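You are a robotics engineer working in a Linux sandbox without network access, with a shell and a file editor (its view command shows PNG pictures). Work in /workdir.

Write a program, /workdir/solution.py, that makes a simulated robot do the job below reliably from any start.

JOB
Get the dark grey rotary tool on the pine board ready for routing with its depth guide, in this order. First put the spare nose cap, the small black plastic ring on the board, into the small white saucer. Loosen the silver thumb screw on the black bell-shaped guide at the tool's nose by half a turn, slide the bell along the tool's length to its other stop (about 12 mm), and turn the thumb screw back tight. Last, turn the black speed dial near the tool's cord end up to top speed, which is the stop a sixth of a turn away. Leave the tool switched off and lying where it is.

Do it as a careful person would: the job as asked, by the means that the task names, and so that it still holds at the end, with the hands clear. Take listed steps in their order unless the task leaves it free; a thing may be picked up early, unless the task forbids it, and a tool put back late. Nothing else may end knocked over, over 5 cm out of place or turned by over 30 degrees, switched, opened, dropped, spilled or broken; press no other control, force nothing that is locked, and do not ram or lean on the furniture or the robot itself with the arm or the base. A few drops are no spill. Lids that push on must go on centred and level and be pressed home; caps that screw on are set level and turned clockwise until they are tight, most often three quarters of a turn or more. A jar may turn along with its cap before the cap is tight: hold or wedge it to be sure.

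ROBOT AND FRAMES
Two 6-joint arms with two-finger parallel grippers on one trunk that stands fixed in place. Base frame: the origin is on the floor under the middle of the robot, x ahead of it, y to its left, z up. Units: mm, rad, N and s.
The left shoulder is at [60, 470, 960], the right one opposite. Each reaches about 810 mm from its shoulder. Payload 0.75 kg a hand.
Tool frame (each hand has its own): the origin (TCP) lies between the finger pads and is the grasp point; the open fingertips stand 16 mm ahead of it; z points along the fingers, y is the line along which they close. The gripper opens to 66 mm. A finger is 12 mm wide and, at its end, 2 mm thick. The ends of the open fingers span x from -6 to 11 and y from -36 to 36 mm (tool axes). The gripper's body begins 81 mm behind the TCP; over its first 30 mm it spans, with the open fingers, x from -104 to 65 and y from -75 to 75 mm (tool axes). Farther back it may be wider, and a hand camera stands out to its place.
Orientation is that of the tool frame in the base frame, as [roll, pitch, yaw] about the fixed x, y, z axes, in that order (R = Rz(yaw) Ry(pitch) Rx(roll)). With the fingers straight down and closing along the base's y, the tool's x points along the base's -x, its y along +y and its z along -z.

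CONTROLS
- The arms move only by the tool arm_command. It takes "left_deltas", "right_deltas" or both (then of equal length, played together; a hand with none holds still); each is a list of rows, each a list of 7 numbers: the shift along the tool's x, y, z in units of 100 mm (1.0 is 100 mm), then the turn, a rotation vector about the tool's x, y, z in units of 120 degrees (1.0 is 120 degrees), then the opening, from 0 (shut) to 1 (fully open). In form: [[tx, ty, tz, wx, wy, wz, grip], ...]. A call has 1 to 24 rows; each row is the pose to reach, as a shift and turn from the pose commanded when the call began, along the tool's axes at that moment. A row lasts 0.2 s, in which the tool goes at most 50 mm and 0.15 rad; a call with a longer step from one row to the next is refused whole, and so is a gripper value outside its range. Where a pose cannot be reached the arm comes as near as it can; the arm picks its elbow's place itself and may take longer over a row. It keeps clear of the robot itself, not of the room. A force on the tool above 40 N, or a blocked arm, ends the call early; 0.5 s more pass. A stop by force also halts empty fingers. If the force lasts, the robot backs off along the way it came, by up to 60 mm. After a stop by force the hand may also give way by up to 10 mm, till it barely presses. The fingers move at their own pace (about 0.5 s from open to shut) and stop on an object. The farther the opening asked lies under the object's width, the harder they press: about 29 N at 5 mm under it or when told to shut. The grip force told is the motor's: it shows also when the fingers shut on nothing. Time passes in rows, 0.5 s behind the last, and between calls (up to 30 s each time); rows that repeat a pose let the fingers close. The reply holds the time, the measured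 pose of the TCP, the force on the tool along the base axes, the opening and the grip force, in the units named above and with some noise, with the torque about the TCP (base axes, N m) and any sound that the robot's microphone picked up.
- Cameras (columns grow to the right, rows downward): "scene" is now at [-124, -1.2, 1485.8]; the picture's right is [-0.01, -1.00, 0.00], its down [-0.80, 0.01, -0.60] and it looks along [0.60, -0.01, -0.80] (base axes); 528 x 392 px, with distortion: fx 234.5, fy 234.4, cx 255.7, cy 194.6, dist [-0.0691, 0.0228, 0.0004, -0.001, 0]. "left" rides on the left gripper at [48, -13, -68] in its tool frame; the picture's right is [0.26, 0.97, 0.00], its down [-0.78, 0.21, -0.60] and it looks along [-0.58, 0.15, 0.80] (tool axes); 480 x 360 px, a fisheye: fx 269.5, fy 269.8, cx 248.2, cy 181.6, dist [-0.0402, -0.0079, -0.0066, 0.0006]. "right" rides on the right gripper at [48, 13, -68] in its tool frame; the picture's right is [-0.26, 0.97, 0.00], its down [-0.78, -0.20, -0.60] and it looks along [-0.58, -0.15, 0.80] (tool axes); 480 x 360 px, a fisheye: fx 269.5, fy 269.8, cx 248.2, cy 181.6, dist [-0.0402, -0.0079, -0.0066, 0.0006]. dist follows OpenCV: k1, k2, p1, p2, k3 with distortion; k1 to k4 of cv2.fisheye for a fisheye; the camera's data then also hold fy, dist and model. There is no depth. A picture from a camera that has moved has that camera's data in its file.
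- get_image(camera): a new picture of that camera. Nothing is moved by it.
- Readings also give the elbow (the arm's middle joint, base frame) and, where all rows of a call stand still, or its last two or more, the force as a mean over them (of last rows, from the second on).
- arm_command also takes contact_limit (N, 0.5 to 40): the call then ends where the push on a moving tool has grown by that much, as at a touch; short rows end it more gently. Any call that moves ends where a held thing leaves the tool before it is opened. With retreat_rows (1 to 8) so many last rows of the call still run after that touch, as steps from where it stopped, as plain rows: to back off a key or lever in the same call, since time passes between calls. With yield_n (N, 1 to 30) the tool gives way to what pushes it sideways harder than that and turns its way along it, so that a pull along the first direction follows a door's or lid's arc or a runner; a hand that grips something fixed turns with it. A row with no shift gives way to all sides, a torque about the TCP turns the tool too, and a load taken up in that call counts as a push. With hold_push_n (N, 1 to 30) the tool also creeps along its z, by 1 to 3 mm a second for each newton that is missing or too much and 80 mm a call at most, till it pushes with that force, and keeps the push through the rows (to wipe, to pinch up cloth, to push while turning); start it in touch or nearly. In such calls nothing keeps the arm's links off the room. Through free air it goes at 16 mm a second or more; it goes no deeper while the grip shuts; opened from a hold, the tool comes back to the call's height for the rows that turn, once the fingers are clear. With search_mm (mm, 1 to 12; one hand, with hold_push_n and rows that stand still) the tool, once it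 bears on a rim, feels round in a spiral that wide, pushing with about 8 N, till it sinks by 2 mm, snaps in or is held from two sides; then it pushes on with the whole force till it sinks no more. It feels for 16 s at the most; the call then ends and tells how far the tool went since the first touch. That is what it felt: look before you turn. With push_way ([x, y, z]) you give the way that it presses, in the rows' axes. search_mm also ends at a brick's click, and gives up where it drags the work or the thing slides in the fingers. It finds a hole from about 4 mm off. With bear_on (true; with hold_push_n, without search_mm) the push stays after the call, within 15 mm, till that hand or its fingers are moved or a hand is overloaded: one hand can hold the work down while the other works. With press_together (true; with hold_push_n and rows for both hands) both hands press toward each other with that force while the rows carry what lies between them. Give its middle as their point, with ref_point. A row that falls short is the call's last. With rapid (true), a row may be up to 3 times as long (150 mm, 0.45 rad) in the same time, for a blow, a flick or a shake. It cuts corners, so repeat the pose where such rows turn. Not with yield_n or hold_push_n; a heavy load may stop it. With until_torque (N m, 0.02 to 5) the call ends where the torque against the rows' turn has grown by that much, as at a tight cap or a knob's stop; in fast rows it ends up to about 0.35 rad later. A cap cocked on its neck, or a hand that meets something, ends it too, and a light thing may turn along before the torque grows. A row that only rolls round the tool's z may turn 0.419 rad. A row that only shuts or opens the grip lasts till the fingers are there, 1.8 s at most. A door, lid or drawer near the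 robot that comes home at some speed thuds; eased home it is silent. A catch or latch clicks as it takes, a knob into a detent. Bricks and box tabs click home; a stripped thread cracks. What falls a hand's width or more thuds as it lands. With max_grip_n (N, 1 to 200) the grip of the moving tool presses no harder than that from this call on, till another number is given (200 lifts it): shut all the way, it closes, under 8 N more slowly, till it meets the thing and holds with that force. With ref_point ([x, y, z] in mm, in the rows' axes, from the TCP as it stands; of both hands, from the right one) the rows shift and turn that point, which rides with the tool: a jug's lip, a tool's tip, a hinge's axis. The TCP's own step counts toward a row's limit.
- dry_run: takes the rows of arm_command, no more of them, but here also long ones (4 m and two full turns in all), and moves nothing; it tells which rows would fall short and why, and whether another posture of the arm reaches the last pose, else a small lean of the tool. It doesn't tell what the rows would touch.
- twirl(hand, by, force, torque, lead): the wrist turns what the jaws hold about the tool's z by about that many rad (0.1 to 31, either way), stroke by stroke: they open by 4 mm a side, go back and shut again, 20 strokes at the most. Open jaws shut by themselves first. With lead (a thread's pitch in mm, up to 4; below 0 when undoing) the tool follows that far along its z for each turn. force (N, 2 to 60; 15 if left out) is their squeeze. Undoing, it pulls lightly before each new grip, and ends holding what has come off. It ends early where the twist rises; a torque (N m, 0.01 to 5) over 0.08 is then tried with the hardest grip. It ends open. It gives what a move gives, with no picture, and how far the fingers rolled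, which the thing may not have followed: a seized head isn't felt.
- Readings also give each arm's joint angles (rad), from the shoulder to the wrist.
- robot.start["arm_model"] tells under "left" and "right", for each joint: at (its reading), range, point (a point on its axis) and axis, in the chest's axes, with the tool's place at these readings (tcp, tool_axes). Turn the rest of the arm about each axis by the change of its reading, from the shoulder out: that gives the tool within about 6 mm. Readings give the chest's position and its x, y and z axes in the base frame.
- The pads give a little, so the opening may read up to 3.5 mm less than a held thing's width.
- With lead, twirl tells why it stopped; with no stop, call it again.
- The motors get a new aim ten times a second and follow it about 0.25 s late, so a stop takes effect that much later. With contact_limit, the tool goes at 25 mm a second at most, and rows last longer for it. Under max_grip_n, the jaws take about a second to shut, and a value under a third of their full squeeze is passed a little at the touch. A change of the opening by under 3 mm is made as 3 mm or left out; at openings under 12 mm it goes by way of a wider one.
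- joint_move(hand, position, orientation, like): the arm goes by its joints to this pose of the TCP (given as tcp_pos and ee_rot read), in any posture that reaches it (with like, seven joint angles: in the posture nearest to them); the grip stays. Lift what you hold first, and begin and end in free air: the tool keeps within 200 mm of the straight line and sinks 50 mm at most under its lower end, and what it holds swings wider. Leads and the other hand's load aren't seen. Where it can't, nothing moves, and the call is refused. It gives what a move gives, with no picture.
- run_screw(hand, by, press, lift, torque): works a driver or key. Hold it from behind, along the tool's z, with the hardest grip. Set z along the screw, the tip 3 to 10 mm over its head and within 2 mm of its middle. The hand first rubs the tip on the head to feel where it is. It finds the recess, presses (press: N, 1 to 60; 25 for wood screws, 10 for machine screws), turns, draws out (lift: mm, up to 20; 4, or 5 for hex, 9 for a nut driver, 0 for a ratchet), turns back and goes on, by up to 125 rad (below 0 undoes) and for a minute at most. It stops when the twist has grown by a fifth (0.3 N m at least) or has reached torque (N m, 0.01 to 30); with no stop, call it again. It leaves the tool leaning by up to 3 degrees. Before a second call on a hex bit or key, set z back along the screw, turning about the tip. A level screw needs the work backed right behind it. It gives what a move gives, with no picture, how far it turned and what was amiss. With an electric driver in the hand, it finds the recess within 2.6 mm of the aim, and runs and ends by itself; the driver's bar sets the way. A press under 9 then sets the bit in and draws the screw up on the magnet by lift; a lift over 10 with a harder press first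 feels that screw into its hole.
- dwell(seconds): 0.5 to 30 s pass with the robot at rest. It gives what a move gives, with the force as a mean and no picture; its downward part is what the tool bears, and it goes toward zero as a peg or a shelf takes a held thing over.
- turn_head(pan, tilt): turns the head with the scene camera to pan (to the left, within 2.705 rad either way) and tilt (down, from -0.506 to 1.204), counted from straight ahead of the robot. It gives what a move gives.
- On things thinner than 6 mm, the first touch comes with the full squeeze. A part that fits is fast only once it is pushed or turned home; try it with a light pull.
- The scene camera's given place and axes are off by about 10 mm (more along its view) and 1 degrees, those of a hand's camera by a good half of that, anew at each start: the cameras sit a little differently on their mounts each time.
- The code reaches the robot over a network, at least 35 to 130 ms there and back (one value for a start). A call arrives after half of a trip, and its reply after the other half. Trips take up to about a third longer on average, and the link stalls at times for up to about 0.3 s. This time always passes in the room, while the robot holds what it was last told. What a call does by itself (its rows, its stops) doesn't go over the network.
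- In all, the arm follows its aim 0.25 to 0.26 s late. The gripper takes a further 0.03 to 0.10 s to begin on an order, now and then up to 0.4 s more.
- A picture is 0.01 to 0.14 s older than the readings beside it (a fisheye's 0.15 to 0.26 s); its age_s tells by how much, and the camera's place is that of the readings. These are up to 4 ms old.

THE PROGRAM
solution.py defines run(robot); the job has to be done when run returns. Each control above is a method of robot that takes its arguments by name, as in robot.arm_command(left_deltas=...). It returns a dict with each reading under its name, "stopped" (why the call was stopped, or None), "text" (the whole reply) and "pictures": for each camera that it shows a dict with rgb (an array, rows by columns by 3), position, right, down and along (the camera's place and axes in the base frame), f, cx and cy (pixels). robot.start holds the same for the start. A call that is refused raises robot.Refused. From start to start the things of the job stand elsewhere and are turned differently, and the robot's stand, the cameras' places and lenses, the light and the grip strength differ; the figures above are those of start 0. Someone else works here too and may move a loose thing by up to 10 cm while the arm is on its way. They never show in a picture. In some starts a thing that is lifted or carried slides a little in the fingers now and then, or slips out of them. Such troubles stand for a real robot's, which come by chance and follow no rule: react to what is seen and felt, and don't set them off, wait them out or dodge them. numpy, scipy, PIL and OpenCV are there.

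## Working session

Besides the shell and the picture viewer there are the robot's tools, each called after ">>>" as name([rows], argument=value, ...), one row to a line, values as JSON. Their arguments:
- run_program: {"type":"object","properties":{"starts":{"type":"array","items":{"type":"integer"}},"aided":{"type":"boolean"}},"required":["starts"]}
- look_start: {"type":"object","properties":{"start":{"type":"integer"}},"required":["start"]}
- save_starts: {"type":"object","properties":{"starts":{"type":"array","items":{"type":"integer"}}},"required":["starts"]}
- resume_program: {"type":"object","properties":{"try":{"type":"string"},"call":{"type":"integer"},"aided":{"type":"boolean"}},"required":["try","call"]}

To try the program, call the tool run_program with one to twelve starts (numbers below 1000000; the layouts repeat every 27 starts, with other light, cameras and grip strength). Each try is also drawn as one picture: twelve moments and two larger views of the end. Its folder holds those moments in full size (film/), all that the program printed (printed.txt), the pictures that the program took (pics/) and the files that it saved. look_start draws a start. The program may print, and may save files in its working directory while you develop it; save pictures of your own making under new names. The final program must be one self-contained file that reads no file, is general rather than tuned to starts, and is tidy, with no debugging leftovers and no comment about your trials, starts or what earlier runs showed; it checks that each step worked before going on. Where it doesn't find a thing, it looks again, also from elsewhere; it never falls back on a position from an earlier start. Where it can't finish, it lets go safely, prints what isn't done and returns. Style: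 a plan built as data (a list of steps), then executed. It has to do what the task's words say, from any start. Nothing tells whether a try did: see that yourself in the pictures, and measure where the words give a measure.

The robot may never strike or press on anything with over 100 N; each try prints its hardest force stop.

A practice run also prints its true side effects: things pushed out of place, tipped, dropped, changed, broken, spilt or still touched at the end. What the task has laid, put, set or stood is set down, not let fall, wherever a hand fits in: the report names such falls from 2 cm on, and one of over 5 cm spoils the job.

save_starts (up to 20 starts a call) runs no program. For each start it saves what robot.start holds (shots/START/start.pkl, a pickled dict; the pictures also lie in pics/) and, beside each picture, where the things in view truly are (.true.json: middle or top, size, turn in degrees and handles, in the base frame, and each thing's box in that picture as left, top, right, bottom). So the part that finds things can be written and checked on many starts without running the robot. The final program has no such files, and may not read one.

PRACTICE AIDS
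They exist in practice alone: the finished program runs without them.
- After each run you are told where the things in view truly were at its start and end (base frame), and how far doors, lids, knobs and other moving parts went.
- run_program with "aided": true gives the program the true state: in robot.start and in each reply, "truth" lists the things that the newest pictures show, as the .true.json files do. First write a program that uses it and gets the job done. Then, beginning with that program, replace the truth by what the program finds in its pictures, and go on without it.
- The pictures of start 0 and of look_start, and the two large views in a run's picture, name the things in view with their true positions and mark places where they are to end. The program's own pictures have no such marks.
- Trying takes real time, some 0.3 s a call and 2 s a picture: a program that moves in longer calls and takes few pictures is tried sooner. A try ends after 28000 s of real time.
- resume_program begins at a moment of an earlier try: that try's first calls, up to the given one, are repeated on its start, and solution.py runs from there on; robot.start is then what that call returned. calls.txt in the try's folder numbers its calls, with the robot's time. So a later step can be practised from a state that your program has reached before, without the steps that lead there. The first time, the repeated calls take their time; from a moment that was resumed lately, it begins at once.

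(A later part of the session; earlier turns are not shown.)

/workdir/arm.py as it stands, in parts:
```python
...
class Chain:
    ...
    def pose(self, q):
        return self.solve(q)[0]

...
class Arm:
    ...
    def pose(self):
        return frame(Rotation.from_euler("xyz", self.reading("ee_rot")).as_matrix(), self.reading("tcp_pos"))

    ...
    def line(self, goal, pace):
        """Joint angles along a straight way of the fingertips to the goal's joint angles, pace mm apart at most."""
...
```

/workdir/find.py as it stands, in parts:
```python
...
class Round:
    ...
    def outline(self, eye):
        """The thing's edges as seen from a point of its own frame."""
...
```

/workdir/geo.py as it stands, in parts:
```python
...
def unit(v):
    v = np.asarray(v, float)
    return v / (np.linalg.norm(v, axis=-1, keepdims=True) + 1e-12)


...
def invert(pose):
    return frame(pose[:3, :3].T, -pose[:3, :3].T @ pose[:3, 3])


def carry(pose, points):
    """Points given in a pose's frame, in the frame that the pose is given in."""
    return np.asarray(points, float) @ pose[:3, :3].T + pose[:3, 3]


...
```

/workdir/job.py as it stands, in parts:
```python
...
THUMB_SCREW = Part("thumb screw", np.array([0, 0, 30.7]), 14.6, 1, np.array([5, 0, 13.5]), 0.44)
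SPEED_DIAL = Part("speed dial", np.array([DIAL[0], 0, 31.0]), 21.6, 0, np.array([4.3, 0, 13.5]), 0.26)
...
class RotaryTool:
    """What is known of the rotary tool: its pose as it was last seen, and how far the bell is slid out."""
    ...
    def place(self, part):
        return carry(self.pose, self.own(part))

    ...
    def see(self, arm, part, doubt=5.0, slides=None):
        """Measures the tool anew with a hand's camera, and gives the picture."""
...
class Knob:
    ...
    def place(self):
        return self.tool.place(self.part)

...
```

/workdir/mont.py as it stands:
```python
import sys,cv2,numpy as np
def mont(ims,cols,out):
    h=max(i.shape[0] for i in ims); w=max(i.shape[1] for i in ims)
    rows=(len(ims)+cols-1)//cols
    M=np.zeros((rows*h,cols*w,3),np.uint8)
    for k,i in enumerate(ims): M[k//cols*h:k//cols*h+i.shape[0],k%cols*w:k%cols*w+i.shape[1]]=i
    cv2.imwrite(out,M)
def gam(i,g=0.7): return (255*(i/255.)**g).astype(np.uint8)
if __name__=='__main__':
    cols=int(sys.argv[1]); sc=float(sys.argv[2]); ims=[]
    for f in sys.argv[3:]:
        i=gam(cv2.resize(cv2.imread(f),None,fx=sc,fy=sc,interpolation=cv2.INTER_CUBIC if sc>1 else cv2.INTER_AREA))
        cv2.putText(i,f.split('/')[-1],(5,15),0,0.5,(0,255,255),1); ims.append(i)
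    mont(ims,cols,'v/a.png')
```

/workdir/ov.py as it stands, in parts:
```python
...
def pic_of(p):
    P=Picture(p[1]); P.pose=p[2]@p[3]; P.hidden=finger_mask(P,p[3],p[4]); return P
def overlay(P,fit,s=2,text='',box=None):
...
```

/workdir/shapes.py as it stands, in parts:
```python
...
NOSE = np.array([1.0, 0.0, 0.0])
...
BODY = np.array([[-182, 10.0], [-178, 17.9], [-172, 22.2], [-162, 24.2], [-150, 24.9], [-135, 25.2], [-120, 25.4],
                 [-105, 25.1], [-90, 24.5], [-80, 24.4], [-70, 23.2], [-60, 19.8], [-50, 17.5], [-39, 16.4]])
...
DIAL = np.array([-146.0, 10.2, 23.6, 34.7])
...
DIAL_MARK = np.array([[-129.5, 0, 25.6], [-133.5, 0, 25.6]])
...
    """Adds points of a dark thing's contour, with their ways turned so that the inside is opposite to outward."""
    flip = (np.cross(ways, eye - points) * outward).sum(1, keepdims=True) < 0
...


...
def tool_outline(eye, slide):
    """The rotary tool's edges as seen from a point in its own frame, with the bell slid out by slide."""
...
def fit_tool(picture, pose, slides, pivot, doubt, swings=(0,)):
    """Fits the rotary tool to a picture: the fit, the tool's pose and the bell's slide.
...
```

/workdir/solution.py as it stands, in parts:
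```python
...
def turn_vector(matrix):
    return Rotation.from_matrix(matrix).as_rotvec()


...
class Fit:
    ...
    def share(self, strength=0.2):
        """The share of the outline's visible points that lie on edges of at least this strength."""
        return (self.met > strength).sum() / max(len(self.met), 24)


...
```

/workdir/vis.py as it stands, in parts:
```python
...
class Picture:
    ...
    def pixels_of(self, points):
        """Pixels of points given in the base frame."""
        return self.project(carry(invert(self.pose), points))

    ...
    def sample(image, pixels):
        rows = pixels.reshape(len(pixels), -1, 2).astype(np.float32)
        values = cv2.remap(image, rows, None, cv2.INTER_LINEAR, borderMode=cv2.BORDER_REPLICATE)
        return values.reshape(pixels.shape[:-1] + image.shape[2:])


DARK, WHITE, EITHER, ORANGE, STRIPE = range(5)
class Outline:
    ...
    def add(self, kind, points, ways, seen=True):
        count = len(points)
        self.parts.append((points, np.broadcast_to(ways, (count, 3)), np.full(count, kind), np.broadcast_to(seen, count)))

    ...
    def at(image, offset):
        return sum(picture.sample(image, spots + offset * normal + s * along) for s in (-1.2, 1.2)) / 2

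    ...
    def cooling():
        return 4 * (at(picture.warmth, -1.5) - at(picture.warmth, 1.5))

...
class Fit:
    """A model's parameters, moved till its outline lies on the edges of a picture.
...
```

```bash
cd /workdir; cat ov.py; cat o1.py; cat o2.py; cat shapes.py; cat vis.py
```

```text
from find import *
from mont import *
import pickle,sys
np.set_printoptions(precision=1,suppress=True,linewidth=200)
def pic_of(p):
    P=Picture(p[1]); P.pose=p[2]@p[3]; P.hidden=finger_mask(P,p[3],p[4]); return P
def overlay(P,fit,s=2,text='',box=None):
    im=gam(cv2.resize(np.uint8(P.rgb[...,::-1]),None,fx=s,fy=s,interpolation=cv2.INTER_CUBIC),0.6).copy()
    fit.look(); px=fit.pixels[fit.used]
    off,st=find_edges(P,px,fit.normals[fit.used],fit.outline.kinds[fit.used],1.5)
    for u,o,k in zip(px,off,st):
        c=(0,255,0) if abs(o)<1.3 and k>0.2 else (0,0,255)
        cv2.circle(im,tuple(np.int32(((u+.5)*s-.5)*16)),18,c,-1,cv2.LINE_AA,4)
    if box is not None: im=im[int(box[1]*s):int(box[3]*s),int(box[0]*s):int(box[2]*s)].copy()
    cv2.putText(im,text,(5,15),0,0.5,(0,255,255),1)
    return im
from ov import *
pics,lags,hist=pickle.load(open(f'runs/{sys.argv[1]}/log.pkl','rb'))
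ims=[]
for i in map(int,sys.argv[2:]):
    im=gam(np.uint8(pics[i][1]['rgb'])[...,::-1].copy(),0.7); cv2.putText(im,str(i),(5,15),0,0.5,(0,255,255),1); ims.append(im)
mont(ims,3,'v/a.png')
from ov import *
run=sys.argv[1]
pics,lags,hist=pickle.load(open(f'runs/{run}/log.pkl','rb'))
ims=[]
for i in map(int,sys.argv[2:]):
    p=pics[i]; P=pic_of(p); tool,sl,piv=p[6]; tsl=p[5]['depth guide bell']['now']
    f=fit_tool(P,invert(P.pose)@tool,tsl,piv,3)
    g=fit_tool(P,f.model(f.x)[0],tsl,piv,3,sliding=True)
    print(i,tsl,'share %.2f -> %.2f slide %.1f'%(f.share(),g.share(),g.x[6]),{n:round(float(f.share(n)),2) for n in sorted(set(f.names))})
    c=P.project(carry(f.model(f.x)[0],piv+[-10 if piv[0]==0 else 10,0,-15])); x0=int(np.clip(c[0]-130,0,220)); y0=int(np.clip(c[1]-100,0,160))
    ims.append(overlay(P,f,3,str(i),(x0,y0,x0+260,y0+200)))
mont(ims,2,'v/a.png')
from hand import *

# The rotary tool's own frame: x along its axis toward the nose, z toward the side with the
# controls, the origin on the axis under the thumb screw while the bell is at its rear stop.
NOSE = np.array([1.0, 0.0, 0.0])
BELL_TRAVEL = 12.0
AXIS_HEIGHT, AXIS_SLOPE = 30.0, 0.03
# Profiles and lines round the axis: x, radius.
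BODY = np.array([[-182, 10.0], [-178, 17.9], [-172, 22.2], [-162, 24.2], [-150, 24.9], [-135, 25.2], [-120, 25.4],
                 [-105, 25.1], [-90, 24.5], [-80, 24.4], [-70, 23.2], [-60, 19.8], [-50, 17.5], [-39, 16.4]])
NECK = np.array([[-37, 15.8], [-19, 15.4], [-18, 16.6], [-9.6, 16.8]])
BELL = np.array([[-9.1, 18.5], [8.1, 18.9], [29.9, 28.1], [30, 32.0], [34.1, 31.5]])
SEAMS = np.array([[-37.9, 16.2], [-18.5, 16.3], [-9.6, 15.6]])
STRIPE_RING, BELL_MOUTH = np.array([-79.8, 24.5]), np.array([34.1, 21.8])
# Upright round controls: x, radius, foot, top.
SCREW = np.array([0, 7.3, 27.0, 32.7])
BUTTON = np.array([-29.5, 4.1, 15, 18.9])
DIAL = np.array([-146.0, 10.2, 23.6, 34.7])
# Level rectangles: front, back, half width, height. The switch is the one at "off".
SWITCH, BOSS = np.array([-103.7, -120.0, 6.8, 26.0]), np.array([13.3, -6.9, 5.7, 23.6])
DIAL_MARK = np.array([[-129.5, 0, 25.6], [-133.5, 0, 25.6]])


def inside_tool(points, slide):
    x, y, z = np.moveaxis(points, -1, 0)
    body = np.interp(x, *np.r_[[[-210, 4], [-183, 7]], BODY, NECK, [[-7, 14], [8, 14]]].T, left=0, right=0)
    inside = np.hypot(y, z) < np.maximum(body, np.interp(x - slide, *BELL.T, left=0, right=0))
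    for centre, radius, _, top in (SCREW + [slide, 0, 0, 0], DIAL):
        inside |= (np.hypot(x - centre, y) < radius) & (z > 0) & (z < top)
    return inside


def add_contour(outline, eye, points, ways, outward):
    """Adds points of a dark thing's contour, with their ways turned so that the inside is opposite to outward."""
    flip = (np.cross(ways, eye - points) * outward).sum(1, keepdims=True) < 0
    outline.add(DARK, points, np.where(flip, -ways, ways))


def add_flanks(outline, eye, profile, count):
    """The two sides, as seen from the eye, of a body turned about the x axis."""
    share = (np.arange(count)[:, None, None] + 0.5) / count
    run = np.diff(profile, axis=0)
    x, radius = (profile[:-1] + share * run).reshape(-1, 2).T
    slope = np.tile(run[:, 1] / run[:, 0], count)
    half = np.arccos(np.clip((radius - slope * (x - eye[0])) / np.hypot(*eye[1:]), -1, 1))
    for angle in np.arctan2(eye[2], eye[1]) + np.array([-half, half]):
        out = np.c_[0 * x, np.cos(angle), np.sin(angle)]
        add_contour(outline, eye, x[:, None] * NOSE + radius[:, None] * out,
                    unit(NOSE + slope[:, None] * out), out)


def add_rectangle(outline, kind, front, back, half, height):
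    corners = [(front, half, height), (back, half, height), (back, -half, height), (front, -half, height)]
    for k in range(4):
        outline.line(kind, corners[k - 1], corners[k], 5)


def tool_outline(eye, slide):
    """The rotary tool's edges as seen from a point in its own frame, with the bell slid out by slide."""
    outline, bell = Outline(), BELL + [slide, 0]
    for profile, count in ((BODY, 3), (NECK[:2], 5), (NECK[2:], 2)):
        add_flanks(outline, eye, profile, count)
    add_flanks(outline, eye, bell[:3], 5)
    out = np.roll(compass_rose(40), 1, axis=1)
    ways, near = np.cross(NOSE, out), out @ unit(eye * [0, 1, 1]) > 0.55
    for x, radius in bell[3:]:
        add_contour(outline, eye, x * NOSE + radius * out, ways, out)
    contours = sum(len(part[0]) for part in outline.parts)
    rings = [(STRIPE, STRIPE_RING, near), *((EITHER, ring, near) for ring in (*SEAMS, bell[0], bell[-1])),
             (EITHER, BELL_MOUTH + [slide, 0], eye[0] > BELL_MOUTH[0] + 25)]
    for kind, (x, radius), seen in rings:
        outline.add(kind, x * NOSE + radius * out, ways, seen)
    for x, radius, foot, top in (SCREW + [slide, 0, 0, 0], DIAL):
        outline.circle(EITHER, [x, 0, top], radius, 32)
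        outline.circle(EITHER, [x, 0, foot], radius, 24)
    outline.circle(WHITE, [BUTTON[0], 0, BUTTON[3]], BUTTON[1], 12)
    outline.line(STRIPE, *DIAL_MARK, 4)
    add_rectangle(outline, ORANGE, *SWITCH)
    add_rectangle(outline, EITHER, *BOSS + [slide, slide, 0, 0])
    outline.close()

    def in_sight():
        sight = unit(eye - outline.points)
        spots = outline.points + 0.7 * unit(np.cross(outline.ways, sight))
        spots[contours:] = outline.points[contours:] + 0.3 * UP
        steps = np.r_[-np.arange(1, 60, 2.5), np.arange(2, 60, 2.5)]
        blocked = inside_tool(spots[:, None] + steps[:, None] * sight[:, None], slide)
        blocked[contours:, steps < 0] = False
        return outline.seen & ~blocked.any(1)

    outline.in_sight = in_sight
    return outline


def shifted_view(view, pivot, x):
    """A thing's pose in the camera's frame, turned by x[3:6] about a point of it and shifted by x[:3]."""
    return frame(origin=x[:3]) @ view @ frame(turn(x[3:6]), pivot) @ frame(origin=-pivot)


def fit_tool(picture, pose, slides, pivot, doubt, swings=(0,)):
    """Fits the rotary tool to a picture: the fit, the tool's pose and the bell's slide.

    The pose is guessed to within doubt (mm) at pivot; each of slides and swings is tried as a beginning.
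    """
    view = invert(picture.pose) @ pose

    def model(x):
        moved = shifted_view(view, pivot, x)
        return moved, tool_outline(invert(moved)[:3, 3], x[6])

    across = np.linspace(-2 * doubt, 2 * doubt, int(3 * doubt) | 1)
    steps = grid(across, across, [-doubt, 0, doubt])
    spread = [doubt] * 3 + [min(0.007 * doubt, 0.06)] * 3 + [2]
    fits = [Fit(picture, model, [0] * 5 + [swing, slide], spread).search(steps) for swing in swings for slide in slides]
    reaches = (12, 8, 6, 4) * (doubt > 4) + (5, 3, 2, 1.5)
    fit = max((fit.refine(reaches) for fit in sorted(fits, key=lambda fit: -fit.score)[:3]), key=Fit.share)
    return fit, picture.pose @ model(fit.x)[0], np.clip(fit.x[6], 0, BELL_TRAVEL)


def dial_face(picture, pose):
    """The pale figures on top of the speed dial, redrawn as seen from straight above."""
    steps = np.arange(-12, 12.1, 0.25)
    places = grid(steps, steps, [0]).reshape(len(steps), -1, 3)
    pixels = picture.pixels_of(carry(pose, places + [DIAL[0], 0, DIAL[3]]))
    face = np.log(picture.sample(picture.grey, pixels) + 10)
    figures = cv2.morphologyEx(face, cv2.MORPH_TOPHAT, np.ones((9, 9), np.uint8))
    figures = np.minimum(figures, np.percentile(figures, 95)) * (np.linalg.norm(places, axis=-1) < DIAL[1] - 0.7)
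    return np.float32(figures - cv2.GaussianBlur(figures, (0, 0), 5))


def face_turn(before, after):
    """By how much a face has turned counter-clockwise, or None where the two do not match."""
    middle, matches = (len(before) - 1) / 2, {}
    for degrees in range(-20, 100, 2):
        turned = cv2.warpAffine(before, cv2.getRotationMatrix2D((middle, middle), degrees, 1), before.shape)
        matches[degrees] = cv2.matchTemplate(after, turned[10:-10, 10:-10], cv2.TM_CCOEFF_NORMED).max()
    best = max(matches, key=matches.get)
    return np.radians(best) if matches[best] > 0.45 else None
from geo import *


class Picture:
    """A camera picture with its lens model and the camera's pose as it is read."""

    def __init__(self, data):
        self.rgb = np.asarray(data["rgb"], np.float32)
        self.focal = np.array([data["f"], data["fy"]])
        self.centre = np.array([data["cx"], data["cy"]])
        self.dist = np.asarray(data["dist"], float)
        self.fisheye = data["model"] == "fisheye"
        axes = Rotation.from_matrix(np.c_[data["right"], data["down"], data["along"]])
        self.pose = frame(axes.as_matrix(), data["position"])
        self.size = np.array(self.rgb.shape[1::-1])
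        self.hidden = np.zeros(self.rgb.shape[:2], np.uint8)
        smooth = cv2.GaussianBlur(self.rgb, (0, 0), 0.7)
        self.red, self.blue, self.grey = smooth[..., 0].copy(), smooth[..., 2].copy(), smooth.mean(2)
        self.warmth = (smooth[..., 0] - smooth[..., 2]) / (self.grey + 20)

    def project(self, points):
        """Pixels of points given in the camera's frame."""
        xy, depth, k = points[..., :2], points[..., 2:], self.dist
        if self.fisheye:
            radius = np.linalg.norm(xy, axis=-1, keepdims=True) + 1e-9
            angle = np.minimum(np.arctan2(radius, depth), 1.35)
            flat = xy / radius * angle * np.polyval([k[3], k[2], k[1], k[0], 1], angle ** 2)
        else:
            flat = xy / np.maximum(depth, 1.0)
            r2 = np.minimum((flat ** 2).sum(-1, keepdims=True), 4.0)
            skew = np.array([k[3], k[2]])
            flat = flat * (np.polyval([k[4], k[1], k[0], 1], r2) + 2 * (flat @ skew)[..., None]) + r2 * skew
        return flat * self.focal + self.centre

    def pixels_of(self, points):
        """Pixels of points given in the base frame."""
        return self.project(carry(invert(self.pose), points))

    def shows(self, pixels, margin=4):
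        inside = ((pixels > margin) & (pixels < self.size - 1 - margin)).all(-1)
        inside &= self.sample(self.hidden, pixels) == 0
        if self.fisheye:
            inside &= np.linalg.norm(pixels - self.centre, axis=-1) < 262 - margin
        return inside

    @staticmethod
    def sample(image, pixels):
        rows = pixels.reshape(len(pixels), -1, 2).astype(np.float32)
        values = cv2.remap(image, rows, None, cv2.INTER_LINEAR, borderMode=cv2.BORDER_REPLICATE)
        return values.reshape(pixels.shape[:-1] + image.shape[2:])


DARK, WHITE, EITHER, ORANGE, STRIPE = range(5)


class Outline:
    """Points on a thing's edges: where they are, the edge's way, and what is inside it."""

    def __init__(self):
        self.parts = []

    def add(self, kind, points, ways, seen=True):
        count = len(points)
        self.parts.append((points, np.broadcast_to(ways, (count, 3)), np.full(count, kind), np.broadcast_to(seen, count)))

    def line(self, kind, a, b, count):
        a, b = np.array(a, float), np.array(b, float)
        self.add(kind, a + (b - a) * (np.arange(count)[:, None] + 0.5) / count, unit(b - a))

    def circle(self, kind, centre, radius, count, seen=True):
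        """A level circle, seen from above."""
        out = compass_rose(count)
        self.add(kind, np.asarray(centre) + radius * out, np.cross(UP, out), seen)

    def close(self):
        self.points, self.ways, self.kinds, self.seen = map(np.concatenate, zip(*self.parts))
        return self

    def in_sight(self):
        return self.seen


def in_picture(picture, view, outline):
    """Pixels and outward normals of an outline; the inside lies left of the edge's way."""
    pixels = picture.project(carry(view, outline.points))
    way = unit(picture.project(carry(view, outline.points + 0.1 * outline.ways)) - pixels)
    return pixels, np.c_[-way[:, 1], way[:, 0]]


def edge_response(picture, spots, normals, kind):
    normal = normals[:, None]
    along = normal[..., ::-1] * [1, -1]

    def at(image, offset):
        return sum(picture.sample(image, spots + offset * normal + s * along) for s in (-1.2, 1.2)) / 2

    def step(image):
        return 4 * (at(image, 1.0) - at(image, -1.0)) / ((at(image, 3.0) + at(image, -3.0)) / 2 + 20)

    def cooling():
        return 4 * (at(picture.warmth, -1.5) - at(picture.warmth, 1.5))

    if kind == DARK:
        return step(picture.red)
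    if kind == WHITE:
        return np.maximum(-step(picture.blue), -cooling())
    if kind == EITHER:
        return np.maximum(abs(step(picture.red)), abs(step(picture.blue)))
    if kind == ORANGE:
        return cooling()
    return 2 * (2 * at(picture.warmth, 0) - at(picture.warmth, -4) - at(picture.warmth, 4))


def edge_strength(picture, spots, normals, kinds):
    """How well each spot (points x candidates x 2) looks like its kind of edge; about 1 is clear."""
    strength = np.zeros(spots.shape[:2])
    for kind in set(kinds):
        chosen = kinds == kind
        strength[chosen] = edge_response(picture, spots[chosen], normals[chosen], kind)
    return np.maximum(strength, 0)


def find_edges(picture, pixels, normals, kinds, reach):
    """Offset along each normal of the best edge near it, and that edge's strength."""
    offsets = np.arange(-1.5 * reach - 1, 1.5 * reach + 1.01, 0.5)
    strength = edge_strength(picture, pixels[:, None] + offsets[:, None] * normals[:, None], normals, kinds)
    before, here, after = strength[:, :-2], strength[:, 1:-1], strength[:, 2:]
    peaks = np.tanh(here) * (here >= before) * (here > after)
    best = (peaks * np.exp(-0.5 * (offsets[1:-1] / reach) ** 2)).argmax(1)
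    rows = np.arange(len(best))
    a, b, c = before[rows, best], here[rows, best], after[rows, best]
    fine = np.clip(0.25 * (a - c) / np.minimum(a - 2 * b + c, -1e-6), -0.25, 0.25)
    return offsets[best + 1] + fine, peaks[rows, best]


class Fit:
    """A model's parameters, moved till its outline lies on the edges of a picture.

    model(x) gives the thing's pose in the camera's frame and its outline.
    spread tells how far each parameter is expected to lie from its guess.
    """

    def __init__(self, picture, model, guess, spread):
        self.picture, self.model = picture, model
        self.guess, self.spread = np.array(guess, float), np.array(spread, float)
        self.x, self.score, self.met = self.guess.copy(), 0.0, np.zeros(0)

    def look(self):
        view, self.outline = self.model(self.x)
        self.pixels, self.normals = in_picture(self.picture, view, self.outline)
        self.used = self.outline.in_sight() & self.picture.shows(self.pixels)
        return self.used.sum() >= 8

    def slopes(self, which=slice(None)):
        """Pixels of shift per spread of each parameter: points x 2 x parameters."""
        columns = []
        for step in np.diag(self.spread * 0.01)[which]:
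            view, outline = self.model(self.x + step)
            columns.append((self.picture.project(carry(view, outline.points)) - self.pixels)[self.used] / 0.01)
        return np.stack(columns, -1)

    def search(self, steps, which=(0, 1, 2)):
        """Tries steps of some parameters and takes the one that meets most edges."""
        if self.look():
            which = list(which)
            shifts = self.slopes(which) @ (steps / self.spread[which]).T
            spots = self.pixels[self.used][:, None] + shifts.transpose(0, 2, 1)
            strength = edge_strength(self.picture, spots, self.normals[self.used], self.outline.kinds[self.used])
            scores = np.tanh(strength).mean(0)
            self.x[which] += steps[scores.argmax()]
            self.score = scores.max()
        return self

    def refine(self, reaches=(6, 4, 3, 2, 2, 1.5)):
        for reach in reaches:
            if not self.look():
                return self
            normals = self.normals[self.used]
            offsets, strength = find_edges(self.picture, self.pixels[self.used], normals,
                                           self.outline.kinds[self.used], reach)
            slopes = np.einsum("ni,nip->np", normals, self.slopes())
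            prior = (self.guess - self.x) / self.spread
            step = np.zeros(len(prior))
            for _ in range(4):
                miss = offsets - slopes @ step
                weight = 0.4 * strength ** 2 / (1 + (2.5 * miss / reach) ** 2) ** 2
                weighted = slopes.T * weight
                step = np.linalg.solve(weighted @ slopes + np.eye(len(prior)), weighted @ offsets + prior)
            self.x += step * self.spread
        self.met = strength * (abs(miss) < 1.3)
        return self

    def share(self, strength=0.2):
        """The share of the outline's visible points that lie on edges of at least this strength."""
        return (self.met > strength).sum() / max(len(self.met), 24)
```

```bash
cd /workdir; cat > o5.py <<'EOF'
from ov import *
run=sys.argv[1]
pics,lags,hist=pickle.load(open(f'runs/{run}/log.pkl','rb'))
ims=[]
for i in map(int,sys.argv[2:]):
    p=pics[i]; P=pic_of(p); tool,sl,before=p[6]
    view=invert(P.pose)@tool
    f=Fit(P,lambda x:(view,tool_outline(invert(view)[:3,3],sl)),[0],[1])
    ims.append(overlay(P,f,1.5,str(i)+' sl %.0f'%sl))
    print(i,'dial at',carry(tool,[DIAL[0],0,31]),'before',carry(before,[DIAL[0],0,31]),'true',p[5]['rotary tool speed dial'].get('centre'), 'gap',p[4])
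mont(ims,3,'v/a.png')
EOF
python3 o5.py 026_start40 76 77 79 80 82 85
```

```text
76 dial at [507.2 116.  838.2] before [507.4 115.6 837.6] true [510.0, 122.0, 836.0] gap 38.0
77 dial at [508.3 116.3 838.2] before [507.2 116.  838.2] true [510.0, 122.0, 836.0] gap 38.0
79 dial at [509.8 117.  841.4] before [509.7 116.8 838.3] true [510.0, 122.0, 836.0] gap 38.0
80 dial at [512.3 115.  837.2] before [509.8 117.  841.4] true [510.0, 122.0, 836.0] gap 21.0
82 dial at [513.4 114.6 834.8] before [512.8 114.6 836.6] true [511.0, 122.0, 835.0] gap 20.8
85 dial at [516.2 114.9 836.3] before [514.5 115.7 836.6] true [512.0, 121.0, 835.0] gap 25.0
```

View /workdir/v/a.png

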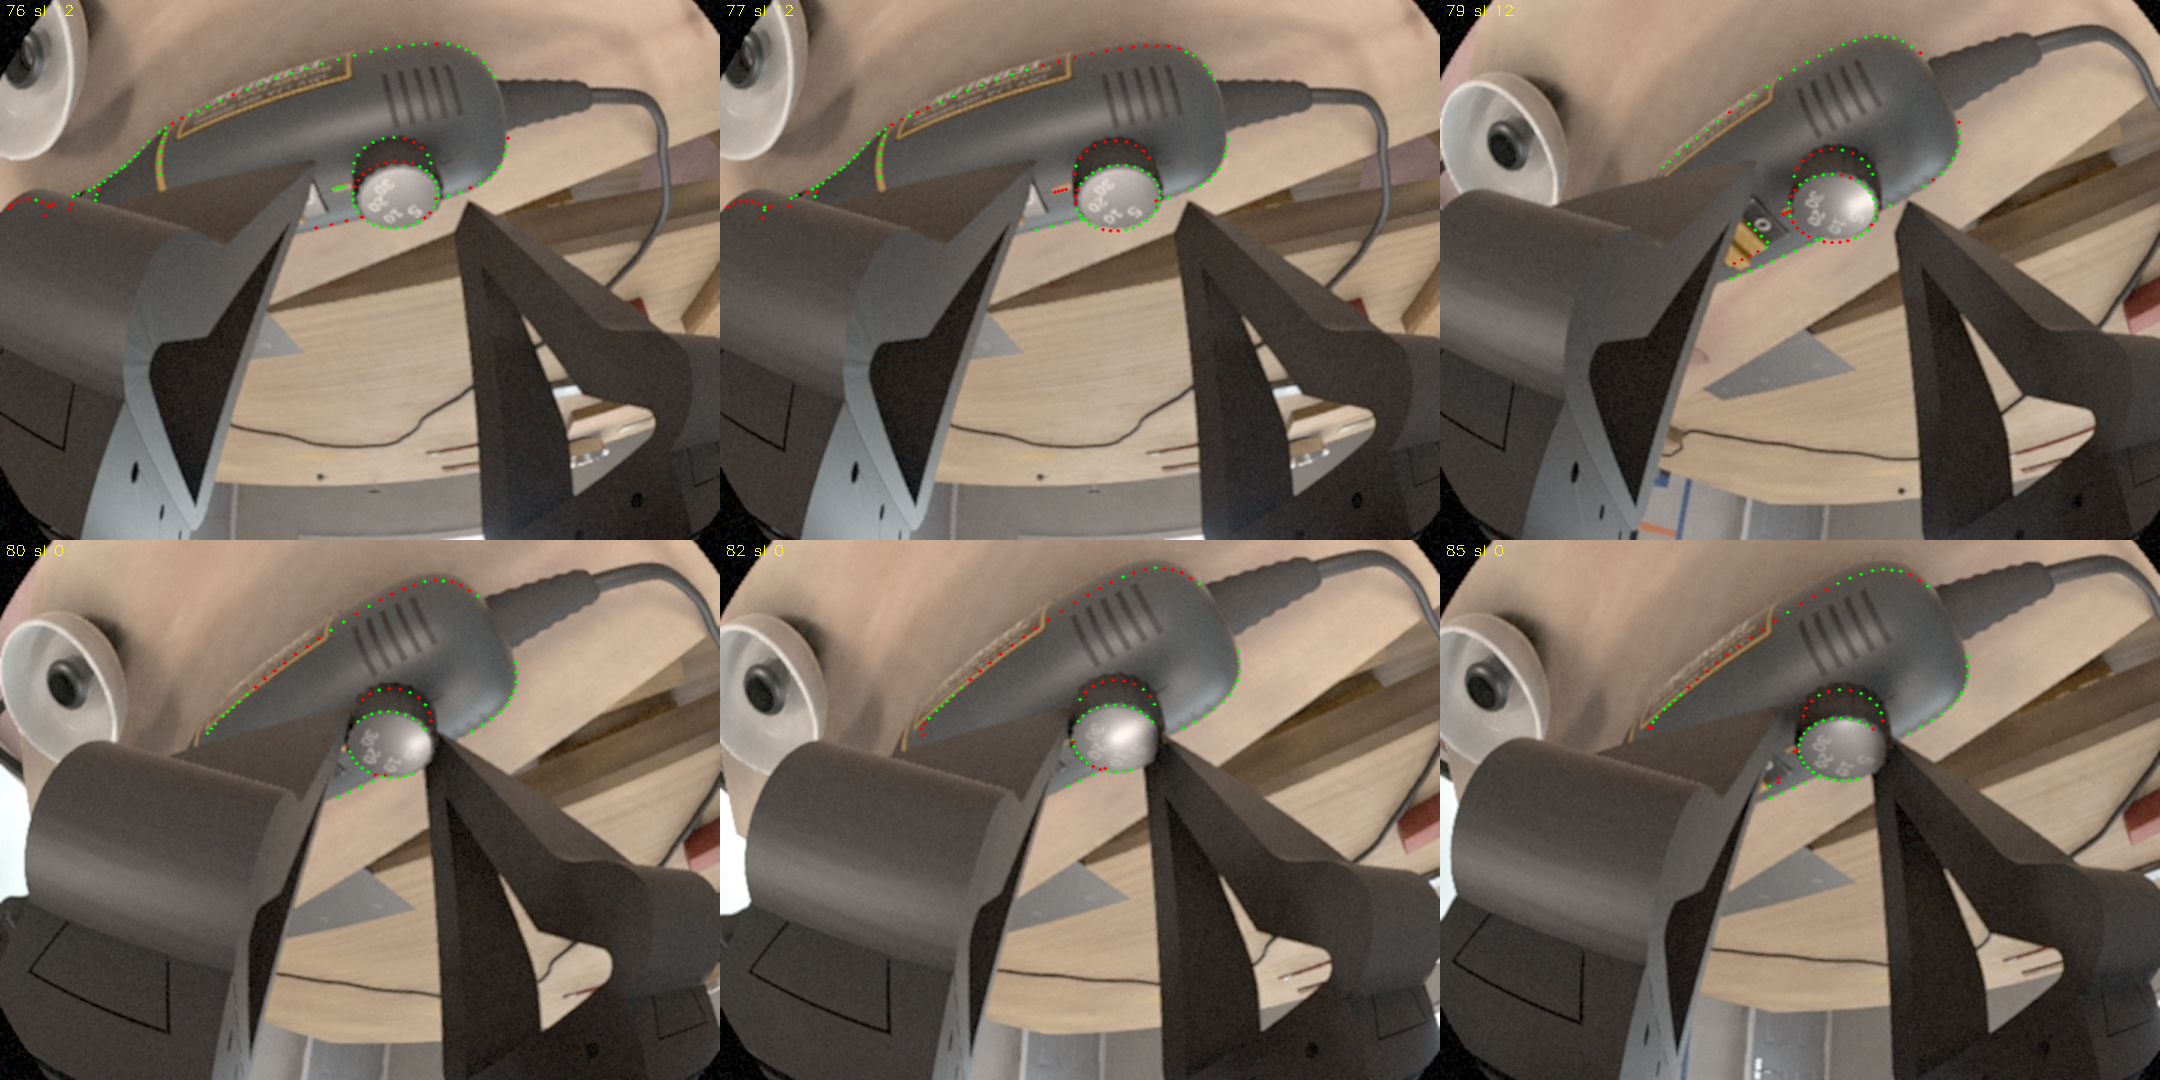

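```bash
cd /workdir; ls runs | tail -30; cat > o6.py <<'EOF'
from ov import *
ims=[]
for a in sys.argv[1:]:
    run,i=a.split(':'); i=int(i)
    pics,lags,hist=pickle.load(open(f'runs/{run}/log.pkl','rb'))
    p=pics[i]; P=pic_of(p); tool,sl,before=p[6]
    xs=np.arange(-180,-60,0.2); an=np.radians(np.arange(-130,130,0.5))
    r=np.interp(xs,*BODY.T)
    pts=np.stack([xs[None]+0*an[:,None], r[None]*np.sin(an)[:,None], r[None]*np.cos(an)[:,None]],-1)
    im=P.sample(P.rgb,P.pixels_of(carry(tool,pts)))
    eye=carry(invert(tool),P.pose[:3,3]); nrm=unit(pts*[0,1,1]); vis=((eye-pts)*nrm).sum(-1)>0
    im[~vis]*=0.2
    im=gam(np.uint8(im[...,::-1]),0.6).copy()
    for x in range(-180,-60,10):
        c=int((x+180)/0.2); cv2.line(im,(c,0),(c,8),(0,255,0),1); cv2.putText(im,str(x),(c,20),0,0.35,(0,255,0),1)
    for d in range(-130,130,10):
        c=int((d+130)/0.5); cv2.line(im,(0,c),(8,c),(0,255,0),1); cv2.putText(im,str(d),(10,c+4),0,0.35,(0,255,0),1)
    cv2.putText(im,a,(300,500),0,0.5,(0,255,255),1)
    print(a,eye)
    ims.append(im)
mont(ims,3,'v/a.png')
EOF
grep -n -E '==|see' runs/026_start41/printed.txt | sed -n 1,20p;  python3 o6.py 026_start40:72 026_start40:73 026_start40:74 026_start40:89 026_start40:90 026_start40:91
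```

```text
021_start1
021_start17
021_start3
021_start7
022_start10
022_start17
022_start24
022_start7
023_start2
023_start5
024_start29
024_start31
024_start32
024_start33
024_start35
024_start36
024_start38
024_start39
025_start10
025_start2
025_start31
025_start32
025_start39
025_start7
026_start17
026_start32
026_start40
026_start41
026_start42
026_start43
1:== take the hands clear
3:== find the rotary tool
7:  see 3r sh 0.84/0.84/0.34/0.39 sl 0.4 d 8.9 1.0 
9:== put the nose cap into the saucer
36:== steady the tool by its body
39:  see 13l sh 0.81/0.81/0.33/0.28 sl 0.0 d 12.6 2.9 
40:  see 14l sh 0.75 sl 0.0 d 6.5 0.8 
41:  see 15l sh 0.81 sl 0.0 d 1.9 0.7 
42:  see 16l sh 0.73 sl 0.0 d 0.4 0.8 
43:  see 17l sh 0.71 sl 0.0 d 0.8 0.3 
46:== loosen the thumb screw
48:  see 18r sh 0.74/0.73/0.46/0.47 sl 0.2 d 8.0 2.7 
49:  see 19r sh 0.70 sl 0.4 d 1.0 0.9 
50:  see 20r sh 0.73 sl 0.3 d 0.9 0.7 
51:  see 21r sh 0.73 sl 0.4 d 0.6 0.2 
52:  see 22r sh 0.76 sl 0.2 d 0.2 0.4 
53:  see 23r sh 0.74 sl 0.1 d 0.1 0.1 
55:  see 24r sh 0.82 sl 0.0 d 1.2 1.7 
56:  see 25r sh 0.74 sl 0.1 d 1.4 1.1 
58:  see 26r sh 0.76 sl 0.0 d 0.2 0.4 
026_start40:72 [-163.2  -73.2  221.3]
026_start40:73 [-147.   -65.   160.9]
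026_start40:74 [-149.2  -64.   130.8]
026_start40:89 [-114.    13.4  139.2]
026_start40:90 [-111.9   12.9  112.6]
026_start40:91 [-111.4   14.5   99.1]
```

View /workdir/v/a.png

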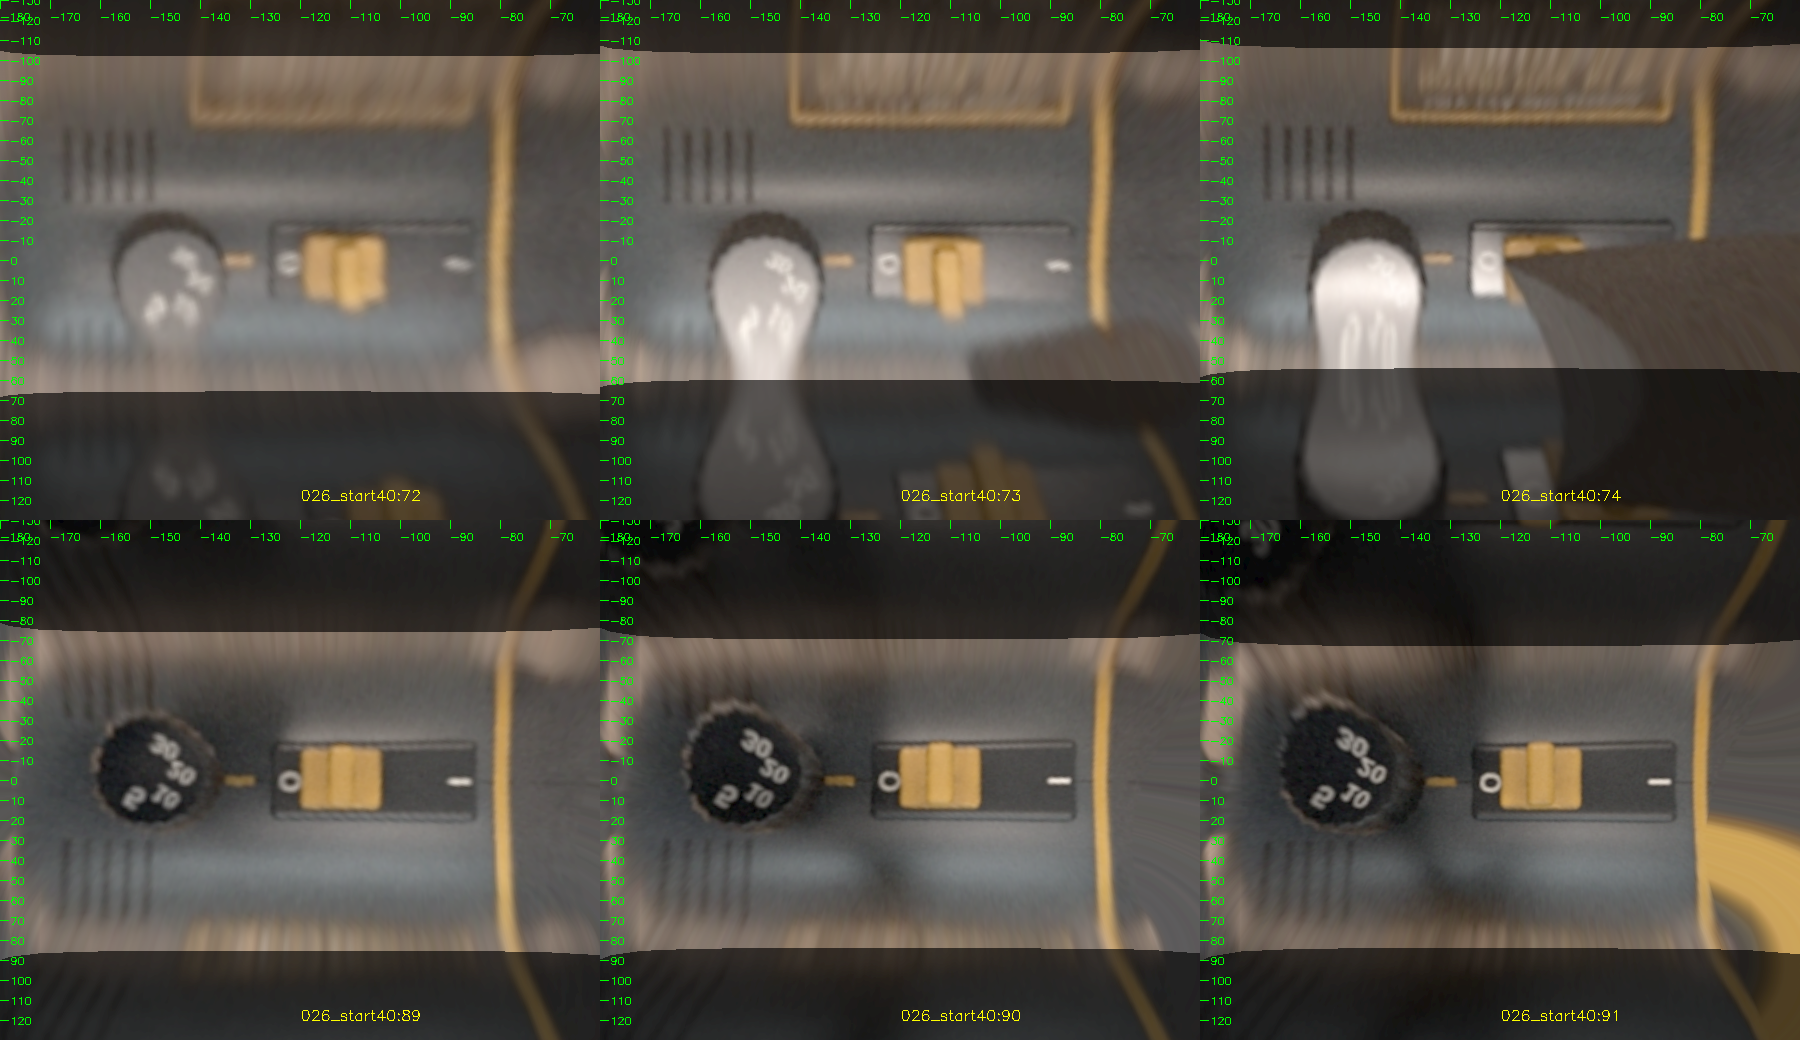

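```bash
cd /workdir; cp shapes.py shapes_v26.py; cp job.py job_v26.py; cp solution.py solution_v26dev.py
cat > rp.py <<'EOF'
# replay the dial-phase pictures with the present model
import sys,pickle,importlib,re
from ov import *
import job, shapes
from job import *
from multiprocessing import Pool
def seqs(run):
    out=[];cur=None
    for l in open(f'runs/{run}/printed.txt'):
        if l.startswith('=='):
            cur=[] if sys.argv[1] in l else None
            if cur is not None: out.append(cur)
        m=re.match(r'  see (\d+)',l)
        if m and cur is not None: cur.append(int(m.group(1)))
    return out
class A:
    side='x'
    def look(s): return s.P
def one(run):
    pics,lags,hist=pickle.load(open(f'runs/{run}/log.pkl','rb'))
    part=SPEED_DIAL if 'dial' in sys.argv[1] else THUMB_SCREW
    rows=[];txt=''
    for seq in seqs(run):
        if len(seq)<3: continue
        t=RotaryTool(pics[seq[0]][6][0]); t.slide=pics[seq[0]][6][1]; a=A()
        sh=[0]
        old=t.take_best
        def tb(fits,least):
            sh[0]=max(f[0].share() for f in fits); return old(fits,least)
        t.take_best=tb
        for k,i in enumerate(seq[1:]):
            a.P=pic_of(pics[i]); b=t.place(part); b0=t.pose
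            try: t.see(a,part,doubt=[6.85,4.75,3.8,3.3][k] if k<4 else 5.0)
            except Trouble: txt+=' LOST%d'%i
            if k>=3: rows.append([i,sh[0],*(t.place(part)-b),np.degrees(np.linalg.norm(turn_vector(b0[:3,:3].T@t.pose[:3,:3]))),t.slide])
    return run,np.array(rows),txt
if __name__=='__main__':
    allr=[]
    for run,r,txt in Pool(2).imap(one,sys.argv[2:]):
        if len(r)==0: continue
        allr.append(r); k=abs(r[:,4]).argmax()
        print(run,len(r),'share %.2f min %.2f'%(r[:,1].mean(),r[:,1].min()),'rms',np.sqrt((r[:,2:6]**2).mean(0)).round(2),'worst z %.1f at %d'%(r[k,4],r[k,0]),'minslide %.0f'%r[:,6].min(),txt)
    r=np.concatenate(allr); print('ALL share %.3f'%r[:,1].mean(),['%.2f'%x for x in np.sqrt((r[:,2:6]**2).mean(0))])
EOF
R=$(ls runs | grep -E '^02[46]_'); time python3 rp.py dial $R
```

```text
024_start29 17 share 0.68 min 0.63 rms [2.2 0.8 1.9 1.8] worst z 4.5 at 82 minslide 11 
024_start31 12 share 0.73 min 0.64 rms [0.6 0.5 0.9 0.7] worst z -1.4 at 80 minslide 11 
024_start33 12 share 0.73 min 0.61 rms [1.2 2.5 0.5 1. ] worst z -1.1 at 84 minslide 12 
024_start35 12 share 0.69 min 0.64 rms [1.  0.5 0.8 1. ] worst z 1.8 at 87 minslide 6 
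024_start36 12 share 0.74 min 0.68 rms [1.4 1.  1.  0.6] worst z -1.7 at 82 minslide 12 
024_start38 15 share 0.67 min 0.50 rms [2.9 0.7 1.2 1.7] worst z 2.4 at 82 minslide 0 
024_start39 12 share 0.69 min 0.53 rms [1.6 1.4 0.8 1.2] worst z 1.9 at 87 minslide 6 
026_start17 12 share 0.72 min 0.64 rms [0.7 1.2 1.3 0.7] worst z 2.8 at 86 minslide 12 
026_start32 12 share 0.73 min 0.63 rms [2.4 1.3 1.8 0.8] worst z 2.9 at 84 minslide 11 
026_start40 31 share 0.63 min 0.53 rms [2.9 0.9 1.7 1.5] worst z -4.4 at 107 minslide 0 
026_start41 12 share 0.73 min 0.64 rms [1.2 0.8 0.7 0.7] worst z -1.3 at 83 minslide 12 
026_start42 12 share 0.69 min 0.60 rms [0.7 1.8 0.2 0.6] worst z -0.5 at 78 minslide 12 
026_start43 12 share 0.70 min 0.66 rms [0.7 0.7 0.9 0.7] worst z -1.9 at 82 minslide 12 
ALL share 0.694 ['1.91', '1.18', '1.24', '1.18']
real	0m27.274s
user	0m46.400s
sys	0m0.896s
```

```bash
cd /workdir; python3 - <<'EOF'
s=open('shapes.py').read()
s=s.replace('''DIAL_MARK = np.array([[-129.5, 0, 25.6], [-133.5, 0, 25.6]])
''','''DIAL_MARK = np.array([[-129.5, 0, 25.6], [-133.5, 0, 25.6]])
# Lines on both flanks of the body: their kind, x and the angle from the top at their ends, and points on them.
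LABEL_BACK, LABEL_FRONT, LABEL_TOP = -141.2, -86.5, 1.25
FLANK_LINES = [(STRIPE, (LABEL_BACK, LABEL_TOP), (LABEL_FRONT, LABEL_TOP), 12),
               *((STRIPE, (x, LABEL_TOP), (x, 1.8), 4) for x in (LABEL_BACK, LABEL_FRONT)),
               *((SLOT, (x, 0.56), (x, 1.13), 3) for x in np.linspace(-166.7, -150.0, 5))]
''')
s=s.replace('''def add_contour(outline, eye, points, ways, outward):
    """Adds points of a dark thing's contour, with their ways turned so that the inside is opposite to outward."""
    flip = (np.cross(ways, eye - points) * outward).sum(1, keepdims=True) < 0
    outline.add(DARK, points, np.where(flip, -ways, ways))
''','''def add_contour(outline, eye, points, ways, outward, seen=True):
    """Adds points of a dark thing's contour, with their ways turned so that the inside is opposite to outward."""
    flip = (np.cross(ways, eye - points) * outward).sum(1, keepdims=True) < 0
    outline.add(DARK, points, np.where(flip, -ways, ways), seen)
''')
s=s.replace('''        add_contour(outline, eye, x[:, None] * NOSE + radius[:, None] * out,
                    unit(NOSE + slope[:, None] * out), out)
''','''        on_label = (x > LABEL_BACK) & (x < LABEL_FRONT) & (out[:, 2] < np.cos(LABEL_TOP + LM))
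        points = x[:, None] * NOSE + radius[:, None] * out
        add_contour(outline, eye, points, unit(NOSE + slope[:, None] * out), out, ~on_label)


def add_flank_line(outline, eye, kind, first, last, count):
    x, angle = np.linspace(first, last, 2 * count + 1).T
    for side in (-1, 1):
        out = np.c_[0 * x, side * np.sin(angle), np.cos(angle)]
        points = x[:, None] * NOSE + np.interp(x, *BODY.T)[:, None] * out
        facing = (unit(eye - points) * out).sum(1) > FC
        outline.add(kind, points[1::2], unit(points[2::2] - points[:-1:2]), facing[1::2])
''')
s=s.replace('''    outline.line(STRIPE, *DIAL_MARK, 4)
''','''    outline.line(STRIPE, *DIAL_MARK, 4)
    for line in FLANK_LINES:
        add_flank_line(outline, eye, *line)
''')
s=s.replace('''BELL_TRAVEL = 12.0
''','''BELL_TRAVEL = 12.0
import os; LM=float(os.environ.get('LM',0.25)); FC=float(os.environ.get('FC',0.3))
''')
open('shapes.py','w').write(s)
s=open('vis.py').read()
s=s.replace("DARK, WHITE, EITHER, ORANGE, STRIPE = range(5)","DARK, WHITE, EITHER, ORANGE, STRIPE, SLOT = range(6)")
s=s.replace('''    if kind == ORANGE:
        return cooling()
''','''    if kind == ORANGE:
        return cooling()
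    if kind == SLOT:
        beside = np.minimum(at(picture.grey, -3), at(picture.grey, 3))
        return 4 * (beside - at(picture.grey, 0)) / (beside + 20)
''')
open('vis.py','w').write(s)
EOF
R=$(ls runs | grep -E '^02[46]_'); time python3 rp.py dial $R
```

```text
024_start29 17 share 0.74 min 0.67 rms [1.1 0.7 0.7 0.9] worst z 1.9 at 85 minslide 12 
024_start31 12 share 0.76 min 0.70 rms [0.8 0.5 1.3 0.9] worst z -2.2 at 85 minslide 11 
024_start33 12 share 0.76 min 0.64 rms [0.9 2.5 0.7 1.2] worst z 1.5 at 85 minslide 11 
024_start35 12 share 0.70 min 0.61 rms [1.2 0.4 1.1 1.2] worst z 2.2 at 87 minslide 6 
024_start36 12 share 0.73 min 0.61 rms [1.5 1.5 0.7 0.6] worst z 1.1 at 80 minslide 11 
024_start38 15 share 0.74 min 0.64 rms [3.  0.7 1.  1.1] worst z 2.4 at 79 minslide 11 
024_start39 12 share 0.74 min 0.66 rms [1.5 1.8 1.  1. ] worst z 2.2 at 87 minslide 11 
026_start17 12 share 0.77 min 0.73 rms [1.  0.4 0.7 1.1] worst z -1.4 at 82 minslide 12 
026_start32 12 share 0.77 min 0.66 rms [2.5 1.6 1.6 0.7] worst z 2.7 at 84 minslide 11 
026_start40 31 share 0.72 min 0.63 rms [1.7 0.5 1.4 0.7] worst z -3.1 at 114 minslide 12 
026_start41 12 share 0.77 min 0.70 rms [1.2 0.3 0.4 0.8] worst z -0.6 at 80 minslide 11 
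026_start42 12 share 0.73 min 0.64 rms [0.7 2.2 0.7 1. ] worst z -1.0 at 88 minslide 12 
026_start43 12 share 0.74 min 0.69 rms [0.9 0.3 0.9 1. ] worst z -2.0 at 82 minslide 12 
ALL share 0.741 ['1.58', '1.20', '1.01', '0.93']
real	0m28.414s
user	0m51.860s
sys	0m0.524s
```

```bash
cd /workdir; cat > o7.py <<'EOF'
from ov import *
from job import *
run=sys.argv[1]
pics,lags,hist=pickle.load(open(f'runs/{run}/log.pkl','rb'))
ims=[]
for i in map(int,sys.argv[2:]):
    p=pics[i]; P=pic_of(p); tool,sl,before=p[6]
    piv=np.array([DIAL[0],0,31])
    f,pose,s=fit_tool(P,tool,[12],piv,7); f,pose,s=fit_tool(P,pose,[12],piv,3)
    c=P.pixels_of(carry(pose,piv+[15,0,-15])); x0=int(np.clip(c[0]-150,0,180)); y0=int(np.clip(c[1]-100,0,160))
    ims.append(overlay(P,f,2.4,str(i)+' %.2f'%f.share(),(x0,y0,x0+300,y0+200)))
    print(i,'dial in hand',carry(invert(p[2])@pose,piv), 'gap',p[4])
mont(ims,3,'v/a.png')
EOF
python3 o7.py 026_start40 76 79 80 82 113 114
```

```text
76 dial in hand [ 4.8  1.4 18.4] gap 38.0
79 dial in hand [ 4.   0.6 14.4] gap 38.0
80 dial in hand [ 4.4 -0.9 14.3] gap 21.0
82 dial in hand [ 7.5 -0.5 10.7] gap 20.8
113 dial in hand [ 5.2 -1.  10.9] gap 20.8
114 dial in hand [ 4.4  0.  13.5] gap 20.6
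```

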